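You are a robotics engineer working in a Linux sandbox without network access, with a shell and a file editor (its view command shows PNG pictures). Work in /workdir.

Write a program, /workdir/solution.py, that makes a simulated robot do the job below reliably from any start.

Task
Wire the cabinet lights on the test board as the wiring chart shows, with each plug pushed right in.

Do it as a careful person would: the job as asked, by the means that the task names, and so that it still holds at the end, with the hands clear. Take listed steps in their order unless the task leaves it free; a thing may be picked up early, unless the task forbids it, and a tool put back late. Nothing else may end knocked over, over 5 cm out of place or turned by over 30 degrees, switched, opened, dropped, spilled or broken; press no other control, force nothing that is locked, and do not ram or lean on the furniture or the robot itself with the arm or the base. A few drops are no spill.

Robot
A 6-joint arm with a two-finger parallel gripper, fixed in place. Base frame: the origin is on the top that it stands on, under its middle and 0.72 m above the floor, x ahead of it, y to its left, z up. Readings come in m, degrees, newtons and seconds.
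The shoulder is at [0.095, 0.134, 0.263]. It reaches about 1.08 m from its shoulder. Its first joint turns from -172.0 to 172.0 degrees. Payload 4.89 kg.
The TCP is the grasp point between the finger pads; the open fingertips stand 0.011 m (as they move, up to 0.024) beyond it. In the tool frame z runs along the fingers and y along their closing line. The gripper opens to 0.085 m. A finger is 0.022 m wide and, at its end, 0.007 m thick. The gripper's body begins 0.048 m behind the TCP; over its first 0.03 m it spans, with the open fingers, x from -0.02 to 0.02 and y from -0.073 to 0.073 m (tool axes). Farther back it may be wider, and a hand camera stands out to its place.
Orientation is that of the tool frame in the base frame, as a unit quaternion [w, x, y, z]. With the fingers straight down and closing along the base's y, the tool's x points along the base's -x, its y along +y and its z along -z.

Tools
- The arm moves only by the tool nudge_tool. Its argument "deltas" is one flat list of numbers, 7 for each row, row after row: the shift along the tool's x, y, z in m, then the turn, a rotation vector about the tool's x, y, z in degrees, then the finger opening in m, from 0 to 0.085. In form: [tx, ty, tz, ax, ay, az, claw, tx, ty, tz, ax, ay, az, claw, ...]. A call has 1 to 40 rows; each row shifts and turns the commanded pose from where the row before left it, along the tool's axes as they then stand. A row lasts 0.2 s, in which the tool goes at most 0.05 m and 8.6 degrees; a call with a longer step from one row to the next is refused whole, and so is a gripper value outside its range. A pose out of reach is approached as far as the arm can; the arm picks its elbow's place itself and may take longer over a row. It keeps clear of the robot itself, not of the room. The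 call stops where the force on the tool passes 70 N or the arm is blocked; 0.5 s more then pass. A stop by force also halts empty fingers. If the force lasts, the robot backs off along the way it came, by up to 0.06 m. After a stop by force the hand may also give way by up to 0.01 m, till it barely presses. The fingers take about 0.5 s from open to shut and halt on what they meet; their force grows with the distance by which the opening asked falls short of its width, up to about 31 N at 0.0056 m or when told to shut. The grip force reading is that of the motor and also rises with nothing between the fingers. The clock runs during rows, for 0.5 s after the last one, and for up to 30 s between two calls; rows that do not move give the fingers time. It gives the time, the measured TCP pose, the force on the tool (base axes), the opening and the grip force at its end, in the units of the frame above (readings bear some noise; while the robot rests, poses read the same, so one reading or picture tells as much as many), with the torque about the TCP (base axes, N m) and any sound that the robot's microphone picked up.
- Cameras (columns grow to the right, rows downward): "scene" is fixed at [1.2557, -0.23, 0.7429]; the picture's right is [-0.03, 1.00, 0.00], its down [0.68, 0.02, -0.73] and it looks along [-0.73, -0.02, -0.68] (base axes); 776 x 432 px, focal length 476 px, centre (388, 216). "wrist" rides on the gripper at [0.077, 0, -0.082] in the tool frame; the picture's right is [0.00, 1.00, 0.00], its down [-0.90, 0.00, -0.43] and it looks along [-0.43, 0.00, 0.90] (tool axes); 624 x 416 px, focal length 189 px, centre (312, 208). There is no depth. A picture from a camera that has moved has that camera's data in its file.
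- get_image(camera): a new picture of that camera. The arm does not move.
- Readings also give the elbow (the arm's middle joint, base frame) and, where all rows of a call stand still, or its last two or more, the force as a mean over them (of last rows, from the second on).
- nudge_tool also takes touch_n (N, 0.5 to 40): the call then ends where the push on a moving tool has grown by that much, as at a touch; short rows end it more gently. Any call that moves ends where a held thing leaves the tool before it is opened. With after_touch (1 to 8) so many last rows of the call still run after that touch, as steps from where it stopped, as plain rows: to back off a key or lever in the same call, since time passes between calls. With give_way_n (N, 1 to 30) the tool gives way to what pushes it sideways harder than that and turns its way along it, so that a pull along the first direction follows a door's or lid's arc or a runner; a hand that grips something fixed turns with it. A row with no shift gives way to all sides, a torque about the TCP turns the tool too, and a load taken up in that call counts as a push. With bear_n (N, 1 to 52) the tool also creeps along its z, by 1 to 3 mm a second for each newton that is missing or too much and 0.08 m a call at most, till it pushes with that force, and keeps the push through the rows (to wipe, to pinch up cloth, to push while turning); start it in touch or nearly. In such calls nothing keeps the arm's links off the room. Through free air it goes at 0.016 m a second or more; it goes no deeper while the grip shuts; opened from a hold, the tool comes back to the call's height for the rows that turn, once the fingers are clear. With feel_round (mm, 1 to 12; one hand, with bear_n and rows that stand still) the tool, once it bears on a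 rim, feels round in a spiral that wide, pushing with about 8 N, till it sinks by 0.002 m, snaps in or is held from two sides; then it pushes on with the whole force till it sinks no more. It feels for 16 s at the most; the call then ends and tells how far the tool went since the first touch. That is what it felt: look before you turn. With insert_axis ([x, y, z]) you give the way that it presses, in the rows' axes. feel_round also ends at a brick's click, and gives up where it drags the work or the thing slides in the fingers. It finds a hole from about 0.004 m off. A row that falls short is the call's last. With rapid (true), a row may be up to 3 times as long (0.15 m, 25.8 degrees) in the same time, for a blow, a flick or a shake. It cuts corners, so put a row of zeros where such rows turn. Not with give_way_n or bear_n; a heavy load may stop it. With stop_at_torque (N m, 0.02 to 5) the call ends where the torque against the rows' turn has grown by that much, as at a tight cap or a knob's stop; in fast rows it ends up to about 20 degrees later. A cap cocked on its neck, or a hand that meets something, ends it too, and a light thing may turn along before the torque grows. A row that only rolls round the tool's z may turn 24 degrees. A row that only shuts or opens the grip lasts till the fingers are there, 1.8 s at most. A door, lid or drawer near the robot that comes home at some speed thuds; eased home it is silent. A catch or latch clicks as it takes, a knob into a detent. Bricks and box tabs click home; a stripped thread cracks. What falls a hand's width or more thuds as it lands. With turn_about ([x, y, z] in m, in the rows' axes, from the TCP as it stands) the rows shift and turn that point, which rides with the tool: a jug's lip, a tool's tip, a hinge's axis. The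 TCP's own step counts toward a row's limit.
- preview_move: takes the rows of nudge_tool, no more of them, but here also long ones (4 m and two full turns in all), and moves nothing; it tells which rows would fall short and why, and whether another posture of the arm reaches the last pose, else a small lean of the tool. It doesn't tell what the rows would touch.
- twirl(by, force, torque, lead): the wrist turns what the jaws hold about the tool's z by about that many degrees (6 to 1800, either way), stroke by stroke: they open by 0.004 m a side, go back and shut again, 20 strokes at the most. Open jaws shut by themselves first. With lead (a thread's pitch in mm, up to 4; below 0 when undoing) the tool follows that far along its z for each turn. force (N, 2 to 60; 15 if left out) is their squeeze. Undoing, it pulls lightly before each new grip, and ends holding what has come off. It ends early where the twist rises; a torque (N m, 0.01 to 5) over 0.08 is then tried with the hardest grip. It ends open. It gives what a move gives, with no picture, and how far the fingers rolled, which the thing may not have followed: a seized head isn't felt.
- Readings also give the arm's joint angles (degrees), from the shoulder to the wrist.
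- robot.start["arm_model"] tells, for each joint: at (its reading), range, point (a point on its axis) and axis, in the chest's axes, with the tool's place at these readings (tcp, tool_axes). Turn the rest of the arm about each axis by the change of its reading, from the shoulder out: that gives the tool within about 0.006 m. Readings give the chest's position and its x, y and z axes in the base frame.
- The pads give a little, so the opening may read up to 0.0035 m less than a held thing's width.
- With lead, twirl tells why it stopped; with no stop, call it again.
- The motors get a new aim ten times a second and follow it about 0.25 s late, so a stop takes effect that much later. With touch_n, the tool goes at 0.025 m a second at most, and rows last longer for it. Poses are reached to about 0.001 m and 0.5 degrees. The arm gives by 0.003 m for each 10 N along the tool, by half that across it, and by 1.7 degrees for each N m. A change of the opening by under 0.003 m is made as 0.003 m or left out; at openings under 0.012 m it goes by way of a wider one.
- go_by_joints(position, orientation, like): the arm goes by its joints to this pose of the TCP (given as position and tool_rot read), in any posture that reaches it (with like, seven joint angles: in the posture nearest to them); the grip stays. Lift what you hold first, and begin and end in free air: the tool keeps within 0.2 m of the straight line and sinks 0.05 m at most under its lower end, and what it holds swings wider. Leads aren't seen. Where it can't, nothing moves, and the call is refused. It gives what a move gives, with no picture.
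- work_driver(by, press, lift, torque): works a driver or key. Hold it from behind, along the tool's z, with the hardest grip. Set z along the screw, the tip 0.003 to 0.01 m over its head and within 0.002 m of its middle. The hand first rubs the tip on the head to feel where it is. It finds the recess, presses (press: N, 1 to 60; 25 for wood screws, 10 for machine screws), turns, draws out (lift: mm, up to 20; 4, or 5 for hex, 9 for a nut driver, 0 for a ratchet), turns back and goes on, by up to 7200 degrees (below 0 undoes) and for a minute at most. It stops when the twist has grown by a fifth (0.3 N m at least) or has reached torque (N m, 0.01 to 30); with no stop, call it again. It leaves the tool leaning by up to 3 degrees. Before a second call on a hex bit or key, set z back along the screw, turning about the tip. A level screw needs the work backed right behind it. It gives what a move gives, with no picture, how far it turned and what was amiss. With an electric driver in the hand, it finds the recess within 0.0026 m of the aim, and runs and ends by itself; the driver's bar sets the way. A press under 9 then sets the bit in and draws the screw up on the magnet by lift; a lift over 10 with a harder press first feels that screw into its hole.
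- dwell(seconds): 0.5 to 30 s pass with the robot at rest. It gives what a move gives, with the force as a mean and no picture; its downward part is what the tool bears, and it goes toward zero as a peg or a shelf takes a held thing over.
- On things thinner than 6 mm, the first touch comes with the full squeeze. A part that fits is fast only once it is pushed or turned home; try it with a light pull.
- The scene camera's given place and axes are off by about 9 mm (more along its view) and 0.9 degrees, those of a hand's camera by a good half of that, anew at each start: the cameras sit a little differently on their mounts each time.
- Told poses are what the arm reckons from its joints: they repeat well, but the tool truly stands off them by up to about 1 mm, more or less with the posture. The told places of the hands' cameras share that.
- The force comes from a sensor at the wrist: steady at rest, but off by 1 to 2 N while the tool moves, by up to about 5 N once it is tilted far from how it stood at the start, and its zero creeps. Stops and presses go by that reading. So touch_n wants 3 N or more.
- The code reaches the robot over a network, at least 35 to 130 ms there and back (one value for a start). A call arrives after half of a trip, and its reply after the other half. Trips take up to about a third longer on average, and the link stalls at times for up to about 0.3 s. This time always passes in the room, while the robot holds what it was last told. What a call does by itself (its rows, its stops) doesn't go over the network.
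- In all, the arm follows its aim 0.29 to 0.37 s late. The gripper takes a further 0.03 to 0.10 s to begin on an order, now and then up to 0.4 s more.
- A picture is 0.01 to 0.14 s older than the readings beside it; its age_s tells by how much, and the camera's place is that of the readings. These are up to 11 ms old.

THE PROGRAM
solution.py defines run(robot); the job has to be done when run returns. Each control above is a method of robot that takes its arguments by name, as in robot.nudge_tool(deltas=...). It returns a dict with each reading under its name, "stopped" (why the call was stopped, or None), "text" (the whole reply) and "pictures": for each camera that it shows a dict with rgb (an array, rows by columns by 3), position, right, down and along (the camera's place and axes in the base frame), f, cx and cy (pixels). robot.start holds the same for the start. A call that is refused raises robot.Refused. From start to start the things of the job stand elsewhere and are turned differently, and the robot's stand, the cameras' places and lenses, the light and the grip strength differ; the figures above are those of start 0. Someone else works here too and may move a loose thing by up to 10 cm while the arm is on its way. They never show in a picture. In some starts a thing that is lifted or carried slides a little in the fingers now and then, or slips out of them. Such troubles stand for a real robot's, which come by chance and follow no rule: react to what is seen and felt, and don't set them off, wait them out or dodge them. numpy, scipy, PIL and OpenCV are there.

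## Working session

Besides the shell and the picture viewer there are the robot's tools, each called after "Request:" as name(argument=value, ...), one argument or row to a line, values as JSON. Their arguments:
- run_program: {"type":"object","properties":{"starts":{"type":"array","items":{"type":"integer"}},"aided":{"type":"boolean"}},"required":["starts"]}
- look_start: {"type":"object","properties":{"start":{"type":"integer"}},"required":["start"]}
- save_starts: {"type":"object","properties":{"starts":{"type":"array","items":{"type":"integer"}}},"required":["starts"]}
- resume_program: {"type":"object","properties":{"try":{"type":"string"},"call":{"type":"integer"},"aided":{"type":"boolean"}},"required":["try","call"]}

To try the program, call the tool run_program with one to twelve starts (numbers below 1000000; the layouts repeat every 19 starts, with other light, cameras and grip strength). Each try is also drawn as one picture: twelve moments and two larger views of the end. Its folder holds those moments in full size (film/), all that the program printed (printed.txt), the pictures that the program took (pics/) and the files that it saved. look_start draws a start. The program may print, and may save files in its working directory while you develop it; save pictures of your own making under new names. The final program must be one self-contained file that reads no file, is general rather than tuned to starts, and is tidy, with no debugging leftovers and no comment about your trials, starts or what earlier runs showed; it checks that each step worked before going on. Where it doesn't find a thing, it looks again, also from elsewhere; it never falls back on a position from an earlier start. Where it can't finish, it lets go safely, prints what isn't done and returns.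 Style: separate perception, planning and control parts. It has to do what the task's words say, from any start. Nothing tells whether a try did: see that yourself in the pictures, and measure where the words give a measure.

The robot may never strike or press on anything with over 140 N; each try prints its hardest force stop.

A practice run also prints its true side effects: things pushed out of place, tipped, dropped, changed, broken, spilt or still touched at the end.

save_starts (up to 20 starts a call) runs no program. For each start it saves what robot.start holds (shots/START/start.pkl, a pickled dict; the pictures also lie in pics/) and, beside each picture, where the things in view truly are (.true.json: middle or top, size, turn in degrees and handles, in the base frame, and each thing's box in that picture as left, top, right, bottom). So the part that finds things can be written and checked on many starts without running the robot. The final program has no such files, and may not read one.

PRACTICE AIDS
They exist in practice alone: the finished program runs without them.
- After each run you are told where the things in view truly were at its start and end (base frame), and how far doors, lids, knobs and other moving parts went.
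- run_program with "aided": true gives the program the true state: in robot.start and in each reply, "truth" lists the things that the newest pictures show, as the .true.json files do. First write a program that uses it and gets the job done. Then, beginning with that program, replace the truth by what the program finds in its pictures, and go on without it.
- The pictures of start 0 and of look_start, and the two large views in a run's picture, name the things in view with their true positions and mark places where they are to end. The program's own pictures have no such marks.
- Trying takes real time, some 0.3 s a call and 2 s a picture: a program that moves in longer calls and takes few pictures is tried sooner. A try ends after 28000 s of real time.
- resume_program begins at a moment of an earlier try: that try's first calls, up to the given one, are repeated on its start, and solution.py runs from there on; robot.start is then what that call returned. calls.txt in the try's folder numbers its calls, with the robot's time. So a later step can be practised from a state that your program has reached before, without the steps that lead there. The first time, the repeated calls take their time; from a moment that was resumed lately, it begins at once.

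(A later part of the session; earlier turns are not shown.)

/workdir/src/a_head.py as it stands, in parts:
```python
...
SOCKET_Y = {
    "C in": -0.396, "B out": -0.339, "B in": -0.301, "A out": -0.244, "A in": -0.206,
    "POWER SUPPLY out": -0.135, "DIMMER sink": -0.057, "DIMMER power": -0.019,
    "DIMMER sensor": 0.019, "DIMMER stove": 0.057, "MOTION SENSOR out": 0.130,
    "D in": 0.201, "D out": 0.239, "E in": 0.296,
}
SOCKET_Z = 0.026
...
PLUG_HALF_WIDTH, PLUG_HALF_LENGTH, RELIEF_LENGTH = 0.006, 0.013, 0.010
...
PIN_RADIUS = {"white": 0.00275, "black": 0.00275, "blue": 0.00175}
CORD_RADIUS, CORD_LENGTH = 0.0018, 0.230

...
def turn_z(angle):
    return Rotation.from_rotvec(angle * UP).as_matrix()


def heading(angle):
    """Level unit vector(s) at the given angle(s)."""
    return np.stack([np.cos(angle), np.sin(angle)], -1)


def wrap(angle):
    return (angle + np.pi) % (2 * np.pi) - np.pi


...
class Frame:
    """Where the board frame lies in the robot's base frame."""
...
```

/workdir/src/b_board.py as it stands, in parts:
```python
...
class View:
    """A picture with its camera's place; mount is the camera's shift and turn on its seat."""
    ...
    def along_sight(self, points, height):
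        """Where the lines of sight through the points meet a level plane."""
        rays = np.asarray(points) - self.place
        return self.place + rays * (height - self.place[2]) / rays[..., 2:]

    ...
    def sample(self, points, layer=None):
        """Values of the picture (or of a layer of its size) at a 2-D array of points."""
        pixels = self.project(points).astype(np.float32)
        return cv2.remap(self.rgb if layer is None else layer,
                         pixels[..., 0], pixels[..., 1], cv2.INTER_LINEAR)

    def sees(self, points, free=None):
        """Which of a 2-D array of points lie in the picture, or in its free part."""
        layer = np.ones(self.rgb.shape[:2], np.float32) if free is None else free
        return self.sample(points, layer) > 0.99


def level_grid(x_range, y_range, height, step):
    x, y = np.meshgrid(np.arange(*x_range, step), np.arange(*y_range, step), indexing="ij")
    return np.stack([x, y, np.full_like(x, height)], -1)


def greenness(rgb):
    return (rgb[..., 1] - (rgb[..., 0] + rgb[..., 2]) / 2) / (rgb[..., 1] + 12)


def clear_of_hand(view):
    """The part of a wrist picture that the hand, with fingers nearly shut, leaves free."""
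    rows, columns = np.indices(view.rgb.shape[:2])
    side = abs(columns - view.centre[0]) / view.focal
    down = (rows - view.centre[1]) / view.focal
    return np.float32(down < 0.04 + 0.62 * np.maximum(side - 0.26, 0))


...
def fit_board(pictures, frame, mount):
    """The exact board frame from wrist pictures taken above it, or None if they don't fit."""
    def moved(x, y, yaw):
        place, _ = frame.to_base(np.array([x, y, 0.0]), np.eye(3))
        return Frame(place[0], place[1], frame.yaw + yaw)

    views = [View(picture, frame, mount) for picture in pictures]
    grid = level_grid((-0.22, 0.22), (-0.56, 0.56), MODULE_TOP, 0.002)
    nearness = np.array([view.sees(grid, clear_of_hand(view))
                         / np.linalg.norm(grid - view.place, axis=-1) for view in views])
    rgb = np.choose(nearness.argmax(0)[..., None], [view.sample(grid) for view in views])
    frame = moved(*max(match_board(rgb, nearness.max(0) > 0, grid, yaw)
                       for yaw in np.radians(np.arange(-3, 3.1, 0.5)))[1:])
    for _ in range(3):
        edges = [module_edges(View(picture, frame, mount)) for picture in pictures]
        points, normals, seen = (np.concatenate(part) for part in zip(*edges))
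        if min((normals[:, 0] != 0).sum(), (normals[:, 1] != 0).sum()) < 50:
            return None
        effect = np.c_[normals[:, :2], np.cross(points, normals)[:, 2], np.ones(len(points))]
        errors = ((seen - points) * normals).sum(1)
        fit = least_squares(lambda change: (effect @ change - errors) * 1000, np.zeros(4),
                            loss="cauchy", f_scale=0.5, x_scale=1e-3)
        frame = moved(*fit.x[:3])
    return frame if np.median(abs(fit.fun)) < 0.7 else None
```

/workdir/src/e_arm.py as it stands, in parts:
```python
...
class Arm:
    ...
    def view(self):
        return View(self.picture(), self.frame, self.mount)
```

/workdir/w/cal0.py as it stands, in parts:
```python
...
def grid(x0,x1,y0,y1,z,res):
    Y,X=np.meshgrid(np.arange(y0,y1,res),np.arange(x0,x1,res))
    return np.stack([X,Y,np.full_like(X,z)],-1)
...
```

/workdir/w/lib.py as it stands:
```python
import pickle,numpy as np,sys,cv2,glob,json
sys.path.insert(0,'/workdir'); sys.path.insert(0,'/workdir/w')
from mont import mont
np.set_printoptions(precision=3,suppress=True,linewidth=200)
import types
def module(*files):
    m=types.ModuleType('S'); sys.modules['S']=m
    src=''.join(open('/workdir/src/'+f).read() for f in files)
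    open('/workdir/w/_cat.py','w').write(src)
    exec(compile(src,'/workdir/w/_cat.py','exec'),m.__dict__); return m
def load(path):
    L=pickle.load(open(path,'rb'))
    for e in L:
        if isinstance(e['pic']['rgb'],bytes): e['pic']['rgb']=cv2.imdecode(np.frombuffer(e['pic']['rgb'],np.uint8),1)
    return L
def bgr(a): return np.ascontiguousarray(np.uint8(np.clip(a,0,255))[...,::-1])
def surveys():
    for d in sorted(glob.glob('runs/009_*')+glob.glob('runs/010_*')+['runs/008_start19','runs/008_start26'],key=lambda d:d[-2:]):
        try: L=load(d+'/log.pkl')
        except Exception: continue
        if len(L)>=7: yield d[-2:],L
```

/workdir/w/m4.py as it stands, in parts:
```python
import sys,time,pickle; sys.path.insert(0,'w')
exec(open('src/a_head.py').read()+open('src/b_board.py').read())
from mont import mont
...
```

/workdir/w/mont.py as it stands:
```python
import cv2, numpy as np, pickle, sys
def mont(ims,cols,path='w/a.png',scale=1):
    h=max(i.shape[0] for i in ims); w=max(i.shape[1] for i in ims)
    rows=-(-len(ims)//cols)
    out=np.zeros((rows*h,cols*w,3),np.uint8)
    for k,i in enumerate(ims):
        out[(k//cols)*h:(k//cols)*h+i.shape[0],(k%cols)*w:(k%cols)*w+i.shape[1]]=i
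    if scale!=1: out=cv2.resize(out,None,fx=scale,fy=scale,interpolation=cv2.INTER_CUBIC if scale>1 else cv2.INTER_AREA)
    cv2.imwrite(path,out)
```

View /workdir/w/a.png

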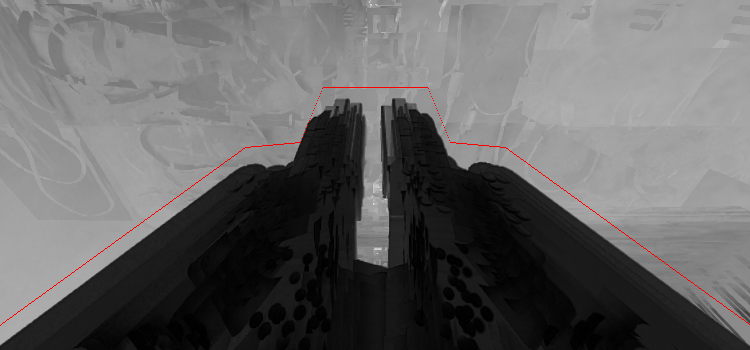

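```bash
cd /workdir && python3 - <<'E'
s=open('src/b_board.py').read()
s=s.replace("    return np.float32(down < 0.04 + 0.62 * np.maximum(side - 0.26, 0))","    return np.float32(down < np.interp(side, (0.22, 0.33, 0.54, 1.5), (0.06, 0.29, 0.31, 1.02)))")
s=s.replace("(normals[:, 1] != 0).sum()) < 50","(normals[:, 1] != 0).sum()) < 25")
open('src/b_board.py','w').write(s)
E
cat > src/c_leads.py <<'E'


# ======================================================================================
# Perception: plugs and cords
# ======================================================================================

@dataclass(eq=False)
class Plug:
    """The middle of a plug's body; its cord leaves toward yaw, rising by pitch."""
    colour: str
    place: np.ndarray
    yaw: float = 0.0
    pitch: float = 0.0
    socket: Optional[str] = None

    @classmethod
    def seated(cls, colour, socket):
        return cls(colour, np.array([PLUG_HALF_LENGTH, SOCKET_Y[socket], SOCKET_Z]), socket=socket)

    @property
    def axes(self):
        return Rotation.from_euler("ZY", (self.yaw, -self.pitch)).as_matrix()

    def at(self, points):
        """Board places of points given toward the plug's cord, across it and upward."""
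        return self.place + np.asarray(points) @ self.axes.T

    @property
    def tail(self):
        return self.at((PLUG_HALF_LENGTH + RELIEF_LENGTH, 0.0, 0.0))


@dataclass(eq=False)
class Lead:
    """Two plugs and the course of the cord from the first to the second."""
    plugs: tuple
    cord: np.ndarray
    cost: float = 0.0

    @property
    def colour(self):
        return self.plugs[0].colour


def patch(along, across, step=0.002):
    """Points that cover a range along a plug and, on both its sides, a range across it."""
    half = level_grid((along[0], along[1] + 1e-6), (across[0], across[1] + 1e-6), 0.0, step)
    return np.concatenate([half, half * (1, -1, 1)]).reshape(-1, 3)


class TopView:
    """A wrist picture laid flat on the table, with layers that tell what lies where."""

    def __init__(self, view, reach=0.33, step=0.001):
        self.view, self.step = view, step
        x, y, _ = view.place
        self.grid = level_grid((max(x - reach, -0.02), min(x + reach, 0.37)), (y - reach, y + reach),
                               CORD_RADIUS, step)
        rgb = view.sample(self.grid)
        self.known = np.float32(view.sees(self.grid, clear_of_hand(view)) & (self.grid[..., 0] > 0.004))
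        ground = cv2.medianBlur(np.uint8(rgb), 2 * int(0.022 / step) + 1) + np.float32(4)
        red, green, blue = np.moveaxis(cv2.GaussianBlur(rgb + 4, (0, 0), 0.0005 / step) / ground, -1, 0)
        bluish = np.clip((blue / red - 1.2) / 0.7, 0, 1)
        self.layers = {
            "white": np.clip((np.minimum(red, blue) - 1.05) / 0.3, 0, 1) * self.known,
            "black": np.clip((0.7 - green) / 0.3, 0, 1) * (1 - bluish) * self.known,
            "blue": bluish * self.known,
        }

    def flat(self, points):
        """Where points appear on the table."""
        return self.view.along_sight(points, CORD_RADIUS)[..., :2]

    def read(self, layer, places):
        """A layer's values at places on the table."""
        cells = np.moveaxis((places - self.grid[0, 0, :2]) / self.step, -1, 0)
        return ndimage.map_coordinates(layer, cells, order=1)


PLUG_PATTERN = (
    (1.0, patch((-0.011, 0.011), (0.001, 0.004), 0.003)),
    (0.5, patch((0.014, 0.022), (0.001, 0.001))),
    (0.2, patch((0.024, 0.030), (0.0, 0.0))),
    (-0.3, patch((0.020, 0.028), (0.007, 0.009))),
    (-0.4, patch((-0.023, -0.019), (0.004, 0.008))),
    (-0.2, patch((-0.032, -0.026), (0.001, 0.003))),
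    (-0.4, patch((-0.010, 0.010), (0.012, 0.012))),
)


def find_plugs(top):
    """The plugs that lie on the table in a top view, the clearest first."""
    yaws = np.radians(np.arange(0, 360, 7.5))
    turns = np.array([turn_z(yaw) for yaw in yaws])
    hits = []
    for colour, layer in top.layers.items():
        core = cv2.blur(layer, (round(0.009 / top.step),) * 2) > 0.8
        places = top.view.along_sight(top.grid[::2, ::2][core[::2, ::2]], PLUG_HALF_WIDTH)
        score = sum(weight * top.read(layer, top.flat(
            places[:, None, None] + points @ turns.transpose(0, 2, 1))).mean(-1)
            for weight, points in PLUG_PATTERN)
        hits += [(row.max(), Plug(colour, place, wrap(yaws[row.argmax()])))
                 for place, row in zip(places, score) if row.max() > 0.9]
    plugs = []
    for score, plug in sorted(hits, key=lambda hit: -hit[0]):
        if not any((abs((plug.place - other.place) @ other.axes) < (0.022, 0.010, 1)).all()
                   for other in plugs):
            plug.score = score
            plugs.append(plug)
    return plugs
E
cat > w/t4.py <<'E'
from lib import *
import time
S=module('a_head.py','b_board.py','c_leads.py')
ims=[]
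for n,L in surveys():
    line=[]
    for e in L[4:7]:
        t=time.time()
        top=S.TopView(S.View(e['pic'],S.Frame(*e['frame']),e['mount']))
        P=S.find_plugs(top)
        P=[p for p in P if abs(p.place[1]-top.view.place[1])<0.22]
        line.append(' '.join('%s%.2f'%(p.colour[2],p.score) for p in P))
        if n in sys.argv[1:]:
            im=bgr(top.view.sample(top.grid))
            px=lambda q:tuple(int(v) for v in ((q-top.grid[0,0,:2])/top.step)[::-1])
            for p in P: cv2.line(im,px(top.flat(p.place)),px(top.flat(p.tail)),(0,0,255),1); cv2.circle(im,px(top.flat(p.place)),2,(0,255,255),-1)
            ims+= [im,np.uint8(255*np.stack([top.layers[c] for c in ('blue','white','black')],-1))]
    print(n,' | '.join(line),round(time.time()-t,2))
if ims: mont(ims,2)
E
python3 w/t4.py 22
```

```text
19 i1.70 u1.70 u1.69 i1.68 i1.59 i1.49 i1.28 | i1.70 u1.68 i1.67 u1.67 i1.65 a1.54 i1.52 a1.52 | i1.68 i1.67 i1.67 i1.61 i1.49 i1.49 i1.33 i1.14 i1.11 0.42
20 i1.70 u1.70 u1.70 i1.63 i1.56 i1.47 | i1.70 i1.69 i1.66 u1.63 a1.56 u1.51 a1.50 | i1.66 i1.66 i1.65 i1.62 i1.57 i1.55 i1.29 0.36
22 u1.69 i1.69 u1.67 i1.67 i1.66 i1.51 | i1.70 i1.70 i1.66 i1.65 i1.62 u1.62 u1.59 a1.43 a1.32 | i1.70 i1.70 i1.65 i1.58 i1.57 i1.56 0.4
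23 u1.70 u1.70 i1.69 i1.65 i1.62 i1.55 | i1.69 i1.66 i1.66 u1.66 u1.62 a1.47 a1.41 | i1.68 i1.67 i1.66 i1.59 i1.55 i1.51 0.25
24 i1.70 i1.69 i1.68 u1.66 u1.62 i1.60 | i1.70 i1.70 i1.68 i1.66 u1.61 u1.50 a1.43 a1.25 | i1.70 i1.69 i1.67 i1.65 i1.64 i1.61 a1.56 0.26
25 i1.69 u1.69 u1.69 i1.69 i1.69 i1.61 | i1.70 u1.69 u1.69 i1.67 i1.66 a1.61 a1.50 i1.49 u1.41 i1.40 | i1.69 i1.69 i1.67 i1.60 i1.57 a1.57 i1.50 a1.20 0.26
26 i1.70 i1.69 u1.67 u1.67 i1.66 i1.64 | i1.70 i1.70 i1.69 u1.68 u1.67 i1.67 a1.48 a1.44 i1.30 i1.22 | i1.70 i1.70 i1.69 i1.63 i1.62 i1.60 a1.59 0.29
27 i1.70 u1.70 u1.69 i1.68 i1.61 i1.59 | i1.69 i1.69 i1.67 u1.67 u1.62 a1.50 i1.49 a1.25 i1.06 | i1.67 i1.66 i1.66 i1.65 i1.55 i1.47 0.33
28 i1.70 u1.70 i1.69 i1.68 i1.67 u1.66 | i1.70 i1.70 i1.68 i1.67 u1.61 a1.55 u1.49 a1.49 | i1.70 i1.69 i1.69 i1.67 i1.60 i1.52 0.37
29 i1.70 u1.69 i1.67 u1.66 i1.64 i1.57 | i1.70 i1.68 i1.60 u1.57 u1.54 a1.43 a1.20 | i1.70 i1.69 i1.69 i1.68 i1.54 i1.53 0.36
31 i1.70 u1.70 i1.70 i1.69 i1.69 u1.69 | i1.70 i1.70 i1.70 i1.69 u1.67 u1.67 i1.53 a1.45 i1.28 a1.24 | i1.68 i1.68 i1.67 i1.66 i1.64 i1.51 0.25
32 u1.70 i1.69 u1.68 i1.68 i1.64 i1.62 | u1.69 u1.69 i1.69 i1.67 i1.67 a1.58 a1.53 | i1.69 i1.69 i1.67 i1.61 i1.54 i1.54 a1.52 a1.17 0.25
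33 i1.70 u1.70 i1.69 u1.68 i1.68 i1.54 | i1.70 i1.69 u1.69 a1.66 u1.66 i1.65 a0.97 | i1.70 i1.68 i1.66 i1.66 i1.62 i1.58 0.31
35 u1.70 i1.69 u1.69 i1.67 i1.65 i1.65 | u1.69 u1.69 i1.69 i1.68 i1.65 i1.59 a1.54 a1.45 | i1.70 i1.69 i1.67 i1.66 a1.59 i1.59 a1.56 i1.48 0.24
37 i1.70 u1.70 u1.70 i1.64 i1.63 i1.59 | i1.70 i1.68 i1.65 u1.63 u1.58 a1.53 a1.43 | i1.70 i1.69 i1.69 i1.68 i1.66 i1.58 a1.56 0.28
40 u1.69 u1.69 i1.69 i1.67 i1.65 i1.58 | i1.70 i1.69 i1.65 u1.63 a1.53 a1.51 u1.51 | i1.69 i1.65 i1.64 i1.64 i1.64 i1.63 a1.55 0.26
```

View /workdir/w/a.png

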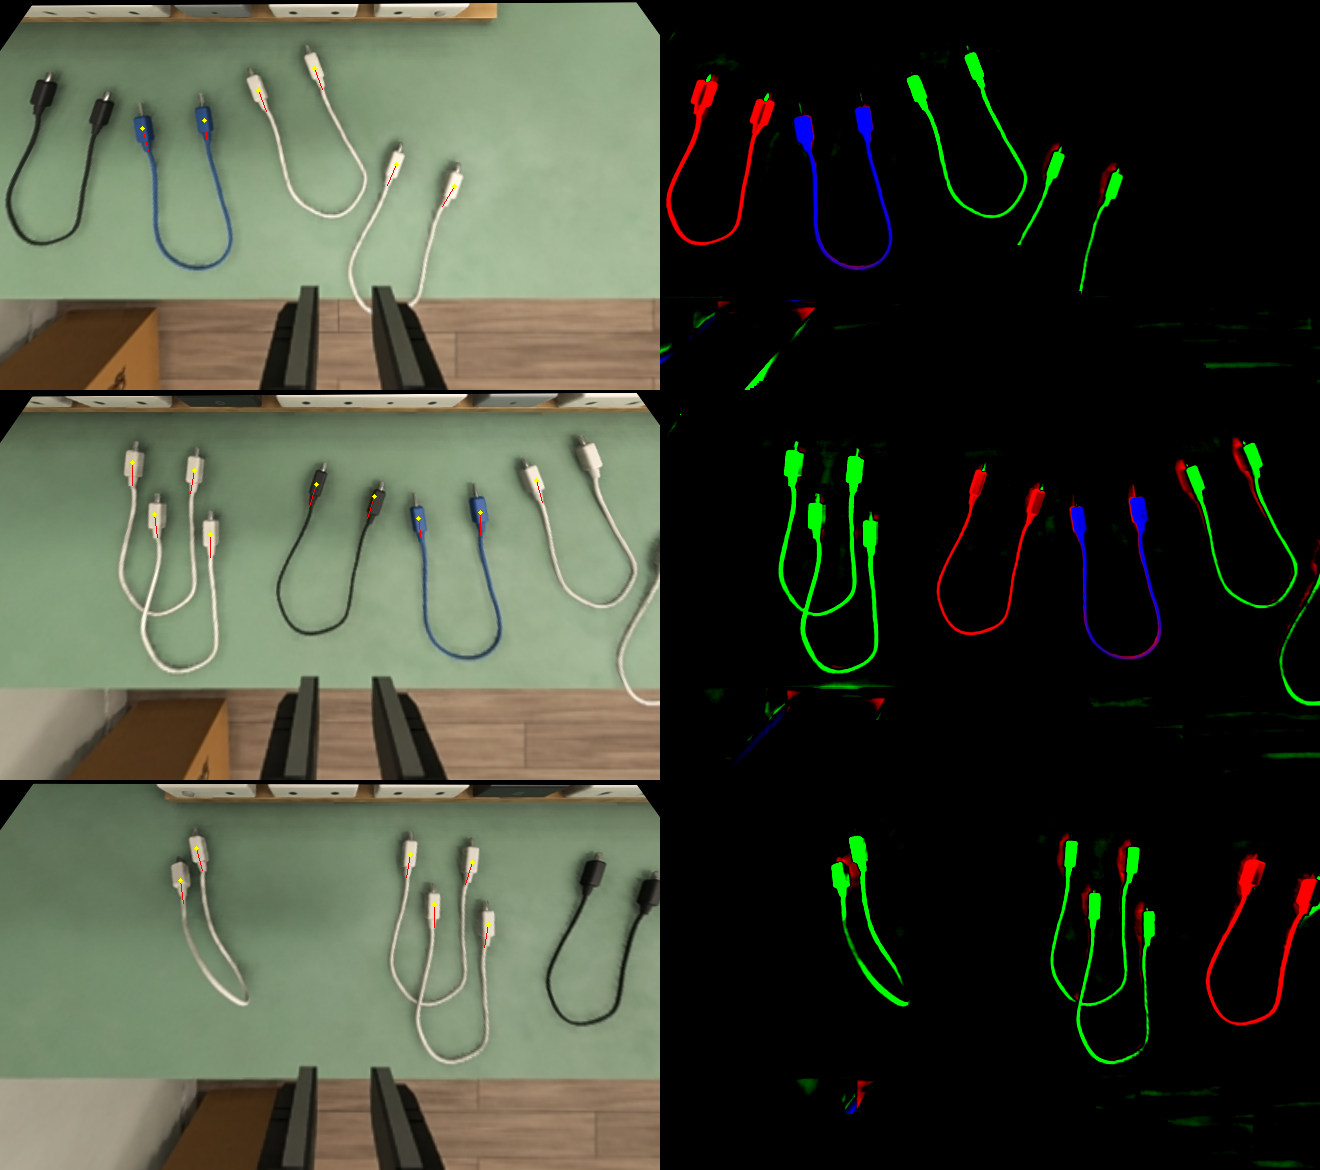

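```bash
cd /workdir && python3 - <<'E'
s=open('src/c_leads.py').read()
a=s.index("        ground = cv2.medianBlur"); b=s.index("    def flat(")
s=s[:a]+'''        ground = np.float32(cv2.medianBlur(np.uint8(rgb), 2 * int(0.022 / step) + 1))
        rgb = cv2.GaussianBlur(rgb, (0, 0), 0.0005 / step)
        red, green, blue = np.moveaxis((rgb + 4) / (ground + 4), -1, 0)
        bluish, dark = ramp(blue / red, 1.3, 1.9), ramp(green, 0.7, 0.4)
        table = np.maximum(greenness(ground), 1e-3)
        grey = ramp(greenness(rgb) / table, 0.8, 0.4) * ramp(table, 0.05, 0.08)
        bright = ramp(np.minimum(red, blue), 1.05, 1.35)
        layers = {"white": np.maximum(bright, 0.7 * grey * ramp(green, 0.55, 0.75)) * (1 - bluish),
                  "black": cv2.morphologyEx(dark * (1 - bluish), cv2.MORPH_CLOSE, np.ones((3, 3))),
                  "blue": bluish}
        self.layers = {colour: layer * self.known for colour, layer in layers.items()}

'''+s[b:]
s=s.replace('''def patch(along''','''def ramp(values, low, high):
    """0 at low, 1 at high, level beyond."""
    return np.clip((values - low) / (high - low), 0.0, 1.0)


def patch(along''')
s=s.replace("* 2) > 0.8","* 2) > 0.65")
s+='''

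def trace_cord(top, plug, ends):
    """Follows a plug's cord by a beam search that favours smooth courses on the cord's colour.

    Gives, for each of the ends that it reaches, the cost and the course of the best way there."""
    stride, beam = 0.004, 700
    bends = np.radians([-12, -6, -3, 0, 3, 6, 12])
    hidden = np.maximum.reduce([1 - top.known] + [0.8 * layer for layer in top.layers.values()])
    toll = 3.0 * np.minimum(1 - ramp(top.layers[plug.colour], 0.0, 0.7), 1 - 0.8 * hidden)
    toll += 0.3 * (1 - cv2.GaussianBlur(top.layers[plug.colour], (0, 0), 0.001 / top.step))
    side, turn = (a.ravel() for a in np.meshgrid(np.linspace(-3, 3, 7), np.linspace(-3, 3, 7)))
    places = top.flat(plug.tail) + 0.001 * side[:, None] * heading(plug.yaw + np.pi / 2)
    angles, curves, costs = plug.yaw + 0.1 * turn, 0 * turn, 0.1 * (side ** 2 + turn ** 2)
    courses, found = places[:, None], {}
    for length in np.arange(stride, 1.2 * CORD_LENGTH, stride):
        parent = np.repeat(np.arange(len(costs)), len(bends))
        change = np.tile(bends, len(costs))
        curves = curves[parent] + change
        angles = angles[parent] + curves
        move = stride * heading(angles - curves / 2)
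        places = places[parent] + move
        costs = (costs[parent] + 2.0 * curves ** 2 + 25.0 * change ** 2
                 + 0.6 - (top.read(0.6 - toll, places) + top.read(0.6 - toll, places - move / 2)) / 2)
        order = np.argsort(costs)
        cells = np.round(np.c_[places / 0.0016, angles / 0.12])[order] @ (4e6, 2e3, 1)
        keep = order[np.sort(np.unique(cells, return_index=True)[1])[:beam]]
        places, angles, curves, costs = places[keep], angles[keep], curves[keep], costs[keep]
        courses = np.concatenate([courses[parent[keep]], places[:, None]], 1)
        for end in ends if length > 0.6 * CORD_LENGTH else ():
            miss = np.linalg.norm(places - top.flat(end.tail), axis=1)
            total = (costs + (miss / 0.003) ** 2 + (wrap(angles - end.yaw - np.pi) / 0.3) ** 2
                     + ((length - CORD_LENGTH) / 0.010) ** 2)
            if total.min() < found.get(end, (np.inf,))[0]:
                found[end] = total.min(), courses[total.argmin()]
    return found
'''
open('src/c_leads.py','w').write(s)
E
cat > w/t5.py <<'E'
from lib import *
import time
S=module('a_head.py','b_board.py','c_leads.py')
ims=[]
for n,L in surveys():
    line=[]
    for e in L[4:7]:
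        t=time.time()
        top=S.TopView(S.View(e['pic'],S.Frame(*e['frame']),e['mount']))
        P=S.find_plugs(top)
        im=bgr(top.view.sample(top.grid))
        px=lambda q:tuple(int(v) for v in ((q-top.grid[0,0,:2])/top.step)[::-1])
        for p in P:
            cv2.line(im,px(top.flat(p.place)),px(top.flat(p.tail)),(0,0,255),1); cv2.circle(im,px(top.flat(p.place)),2,(0,255,255),-1)
            if abs(p.place[1]-top.view.place[1])>0.135: continue
            f=S.trace_cord(top,p,[q for q in P if q is not p and q.colour==p.colour])
            r=sorted(f.values(),key=lambda x:x[0])
            line.append('%s%d:%.0f/%.0f'%(p.colour[2],(len(r[0][1])-1)*4,r[0][0],min(r[1][0],99) if len(r)>1 else 0) if r else p.colour[2]+'?')
            if r: cv2.polylines(im,[np.array([px(q) for q in r[0][1]])],False,(255,0,255),1)
        if n in sys.argv[1:]: ims+= [im]
    print(n,' '.join(line),round(time.time()-t,2))
if ims: mont(ims,3)
E
python3 w/t5.py 19 25 35
```

```text
19 i272:40/65 u208:46/68 i144:109/99 i168:155/99 i144:1417/99 i272:331/99 i172:58/68 i204:35/50 i272:50/99 u272:62/0 i268:39/50 a272:60/0 a272:54/0 i228:17/27 i272:98/99 i224:5/12 i204:14/40 i184:29/62 i260:19/26 i256:49/81 i224:4/27 i204:67/99 i224:1567/99 2.21
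20 i240:634/99 u236:8/34 i224:23/99 i272:324/99 i272:108/99 i272:55/99 u272:67/0 a272:57/0 a272:55/0 i272:49/86 i236:27/51 i272:74/99 i140:162/99 i168:51/90 i200:57/99 i200:43/54 i252:34/53 1.47
22 i272:46/47 u272:66/0 i272:45/99 i232:1513/99 i140:1714/99 i140:172/99 i228:9/25 i172:44/46 u272:76/0 a272:63/0 a272:61/0 i208:18/45 i244:22/69 i224:12/19 i196:42/43 i204:37/62 i212:37/76 i180:85/99 1.44
23 u272:45/0 i208:10/38 i272:54/99 i208:11/99 i140:1992/99 i272:56/99 i272:69/99 u272:70/0 a272:53/0 a272:52/0 i140:291/99 i272:46/77 i272:49/96 i272:58/99 i272:55/99 i224:46/99 1.55
24 i272:61/99 i272:63/99 i272:58/99 i272:53/99 i140:369/99 i160:933/99 i148:660/99 i272:58/99 u272:134/0 u272:130/0 a192:1068/0 a140:1604/0 i140:1979/99 i272:45/99 i140:506/99 i272:49/99 i272:110/99 i164:68/97 i160:127/99 i224:22/23 i168:70/99 1.78
25 i164:1191/99 i272:57/99 i144:1510/99 i272:57/99 i204:14/25 u272:60/99 u272:60/99 a272:60/0 a272:57/0 i220:13/34 i272:62/99 i228:16/34 i208:18/34 a140:6708/99 0.99
26 i272:83/99 i272:57/99 i184:38/54 u272:90/0 i140:204/99 i212:63/99 i184:36/99 i216:9/23 i140:340/99 u272:78/0 a272:73/99 a272:71/99 i248:18/23 i212:20/22 i224:11/14 i272:45/56 i176:40/40 i272:48/76 i180:40/43 i232:47/59 i264:37/38 i260:43/79 i248:70/76 i208:28/30 i216:26/53 i232:27/53 2.45
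27 u272:42/0 i228:39/40 i172:139/99 i140:1340/99 i184:81/99 i200:43/52 i272:44/99 i248:15/23 u272:69/0 a272:61/0 a272:59/0 i248:16/45 i248:20/57 i260:67/76 i140:1782/99 i272:60/96 1.09
28 i272:52/99 u272:50/0 i272:58/99 i272:51/99 i272:59/99 i140:330/99 i272:39/99 i272:35/99 u272:69/0 a272:64/99 a272:68/99 i272:50/99 i272:62/99 i272:62/99 0.86
29 i272:58/99 u272:76/0 i248:9/33 i248:10/54 i188:379/99 i256:54/78 i200:87/99 i256:29/72 i244:27/34 u272:84/0 a272:75/0 a272:71/0 i272:62/99 i272:45/99 i172:79/88 i272:49/54 i180:34/99 i236:19/99 a208:4894/99 1.36
31 i272:62/99 i204:39/42 i272:62/99 i140:191/99 i272:61/99 i272:61/99 i272:56/99 u272:98/0 u272:93/0 a272:80/0 a140:1726/0 i164:133/99 i272:70/99 i272:75/99 i272:49/99 i272:45/99 i140:1006/99 i200:281/99 1.21
32 u272:69/0 i148:1662/99 i176:1083/99 i272:74/99 i140:178/99 u272:58/0 i272:59/83 a272:63/0 a272:59/0 i272:47/99 i272:49/99 i184:439/99 i260:36/99 i272:72/99 1.04
33 i244:25/69 i272:46/99 i172:60/68 i272:45/99 i272:47/99 u272:55/0 a260:36/99 u272:58/0 a140:1939/99 i144:1231/99 a140:375/99 i272:58/99 i272:43/99 i272:62/99 i272:77/99 0.96
35 u272:46/0 i272:46/99 i140:1164/99 i140:1544/99 i272:48/99 u272:76/0 i272:43/99 i272:42/99 a272:69/0 a272:64/0 i272:47/99 i272:50/99 i216:911/99 i272:70/99 0.92
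37 u272:69/0 i272:68/99 i272:67/99 i272:49/99 i272:65/99 i272:87/99 u272:77/0 a272:74/99 a272:72/99 i268:1957/99 i272:58/99 i272:59/99 i272:58/99 i272:61/99 i272:70/99 i272:202/99 1.23
40 i272:56/99 u272:48/0 i144:1519/99 i272:57/99 i272:56/70 i272:51/99 u272:60/0 a272:60/0 a272:57/0 i140:2639/99 i272:53/99 i272:50/99 i272:44/92 i228:694/99 0.97
```

View /workdir/w/a.png

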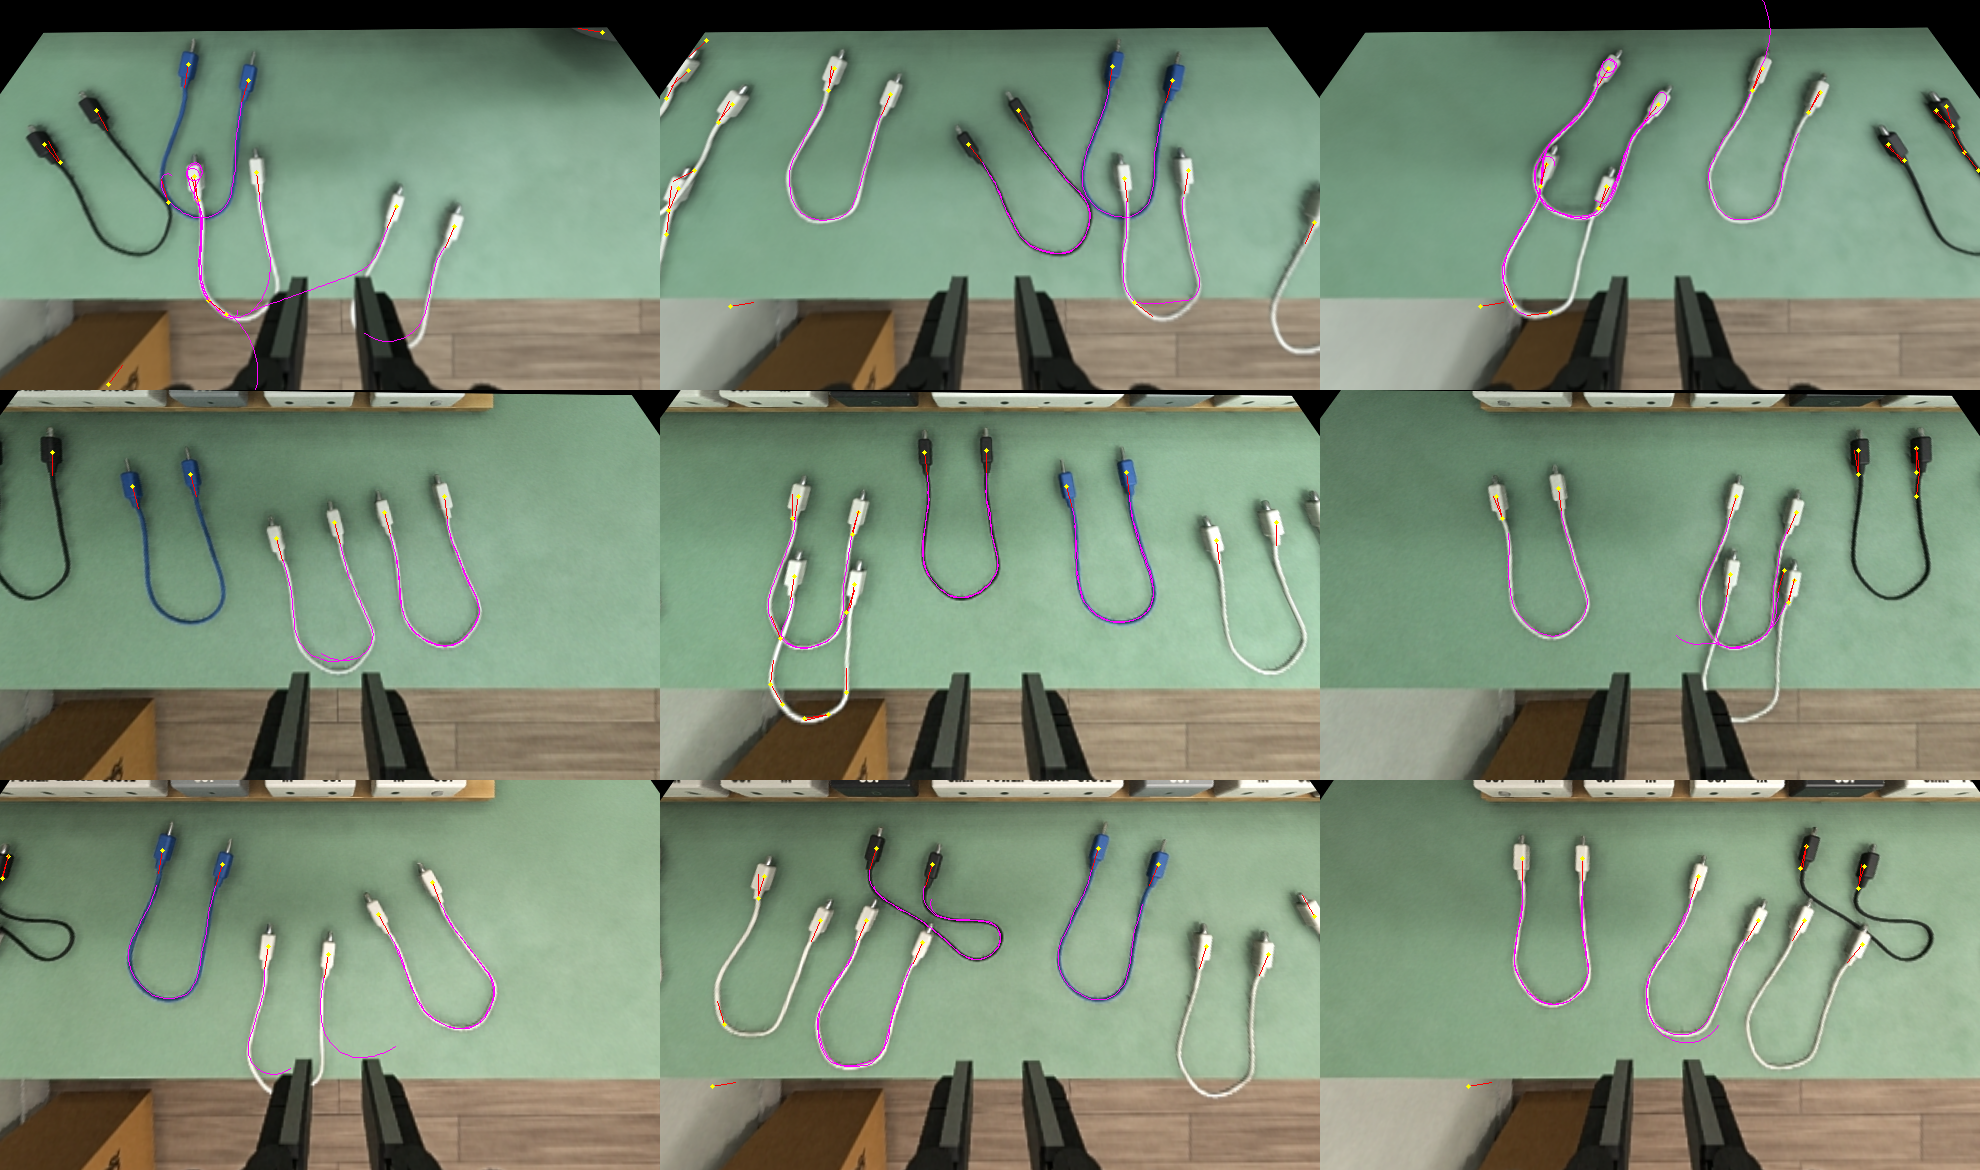

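```bash
cd /workdir && python3 - <<'E'
s=open('src/c_leads.py').read()
a=s.index("PLUG_PATTERN = ("); b=s.index("    plugs = []\n")
s=s[:a]+'''PLUG_SURROUNDS = (
    (0.5, patch((0.014, 0.022), (0.001, 0.001))),
    (0.2, patch((0.024, 0.030), (0.0, 0.0))),
    (-0.3, patch((0.020, 0.028), (0.007, 0.009))),
    (-0.4, patch((-0.023, -0.019), (0.004, 0.008))),
    (-0.2, patch((-0.032, -0.026), (0.001, 0.003))),
)


def find_plugs(top):
    """The plugs that lie on the table in a top view, the clearest first."""
    yaws = np.radians(np.arange(0, 360, 7.5))
    turns = np.array([turn_z(yaw).T for yaw in yaws])
    disc = cv2.getStructuringElement(cv2.MORPH_ELLIPSE, (2 * round(0.004 / top.step) + 1,) * 2)
    hits = []
    for colour, layer in top.layers.items():
        core = cv2.erode(layer, disc) * top.table
        places = top.view.along_sight(top.grid[::2, ::2][core[::2, ::2] > 0.4], PLUG_HALF_WIDTH)

        def cover(values, points):
            return top.read(values, top.flat(places[:, None, None] + points @ turns)).mean(-1)

        body = cover(ramp(core, 0.2, 0.7), patch((-0.008, 0.008), (0.001, 0.001)))
        score = body + sum(weight * cover(layer, points) for weight, points in PLUG_SURROUNDS)
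        score *= body > 0.6
        hits += [(row.max(), Plug(colour, place, wrap(yaws[row.argmax()])))
                 for place, row in zip(places, score) if row.max() > 0.9]
'''+s[b:]
s=s.replace("(0.022, 0.010, 1)","(0.026, 0.010, 1)")
s=s.replace("""        table = np.maximum(greenness(ground), 1e-3)
        grey = ramp(greenness(rgb) / table, 0.8, 0.4) * ramp(table, 0.05, 0.08)
""","""        self.table = ramp(greenness(ground), 0.05, 0.08)
        grey = ramp(greenness(rgb) / np.maximum(greenness(ground), 0.05), 0.8, 0.4) * self.table
""")
open('src/c_leads.py','w').write(s)
E
sed -i 's/CORD_RADIUS, CORD_LENGTH = 0.0018, 0.230/CORD_RADIUS, CORD_LENGTH = 0.0018, 0.288/' src/a_head.py; python3 w/t5.py 19 25 31 | cut -c1-250
```

```text
19 i280:22/99 i196:191/99 u288:15/0 i296:79/99 i176:3523/99 i288:5/99 i288:10/99 u288:14/0 a284:12/0 a284:17/0 i296:6/52 i300:7/29 i288:9/99 i284:8/99 i284:8/82 1.1
20 u288:8/0 i224:65/99 i208:739/99 i316:43/99 i288:22/50 i288:7/99 u288:25/0 a284:13/0 a284:18/0 i288:11/99 i180:730/99 i292:11/61 i280:62/99 i292:10/99 0.89
22 i288:7/99 u284:17/0 i284:7/99 i176:2525/99 i188:2366/99 i288:5/44 i292:6/44 u284:37/0 a284:12/0 a284:14/0 i292:8/64 i272:25/99 i288:9/46 0.64
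23 u284:9/0 i292:10/60 i288:9/99 i292:50/99 i176:4067/99 i288:17/99 u288:19/0 a288:21/0 a288:22/0 i284:16/99 i284:15/99 i292:9/99 i292:8/99 0.79
24 i292:7/99 i292:7/99 i292:12/99 i292:13/99 i292:7/99 u284:98/0 u284:98/0 a192:1146/0 a180:1879/0 i280:21/99 i252:514/99 i288:12/99 i344:77/99 0.77
25 i288:14/99 i176:2958/99 i176:1466/99 i288:11/99 i288:7/41 u288:11/0 a288:10/0 a288:11/0 u288:13/0 i288:49/89 i288:6/99 i292:12/47 i292:56/99 0.78
26 i288:15/99 i296:10/99 i288:16/99 u296:31/0 i292:6/99 i284:19/99 u288:38/0 a288:22/0 a292:22/0 i292:8/99 i288:12/99 i284:9/99 i288:13/99 i292:12/99 1.25
27 i284:11/99 i344:88/99 u284:13/0 i176:2398/99 i292:7/25 i284:18/99 i292:6/14 a284:21/0 u292:19/0 a292:23/0 i288:11/24 i184:2765/99 i292:28/39 i288:9/43 0.75
28 i292:8/99 i288:10/99 i292:7/99 i288:9/99 u284:24/0 i284:9/99 i284:7/99 a288:17/0 u284:38/0 a288:18/0 i288:7/99 i292:7/99 i292:9/99 0.99
29 i292:9/99 u288:25/0 i292:9/24 i248:24/99 i276:26/40 i288:6/54 u284:46/0 a288:24/0 a288:24/0 i288:19/99 i284:20/21 i292:10/99 i284:21/99 i256:65/99 0.89
31 i288:6/99 i288:9/99 i288:13/99 i288:17/99 i288:15/99 i292:17/99 u288:40/0 u288:38/0 a? i292:6/99 i284:23/99 i280:23/99 i292:8/99 0.77
32 i184:2029/99 u292:12/0 i176:2619/99 i292:12/99 u288:12/0 i292:6/99 a288:18/0 a284:15/0 i288:7/99 i288:6/99 i196:585/99 i276:30/99 i292:11/99 0.89
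33 i292:8/37 i288:20/99 i292:8/99 i284:22/99 i288:8/99 u292:10/0 u292:12/0 a? i288:10/99 i284:10/99 i288:9/99 i292:9/99 0.76
35 i284:11/99 u288:8/0 i176:2043/99 i208:758/99 i284:10/99 u292:16/0 i288:7/99 a288:19/0 i288:7/99 a288:14/0 i288:7/99 i288:7/99 i216:999/99 i244:1605/99 0.77
37 i292:21/99 u288:19/0 i292:10/99 i292:10/99 i292:21/99 i292:8/99 u288:30/0 a292:18/0 a292:18/0 i292:7/99 i292:7/99 i288:12/99 i292:19/99 i288:16/99 0.92
40 i292:9/99 u284:9/0 i284:23/99 i184:2352/99 i292:8/99 i288:8/99 u288:20/0 a288:12/0 a288:12/0 i284:26/99 i284:12/99 i284:7/99 i232:488/99 0.75
```

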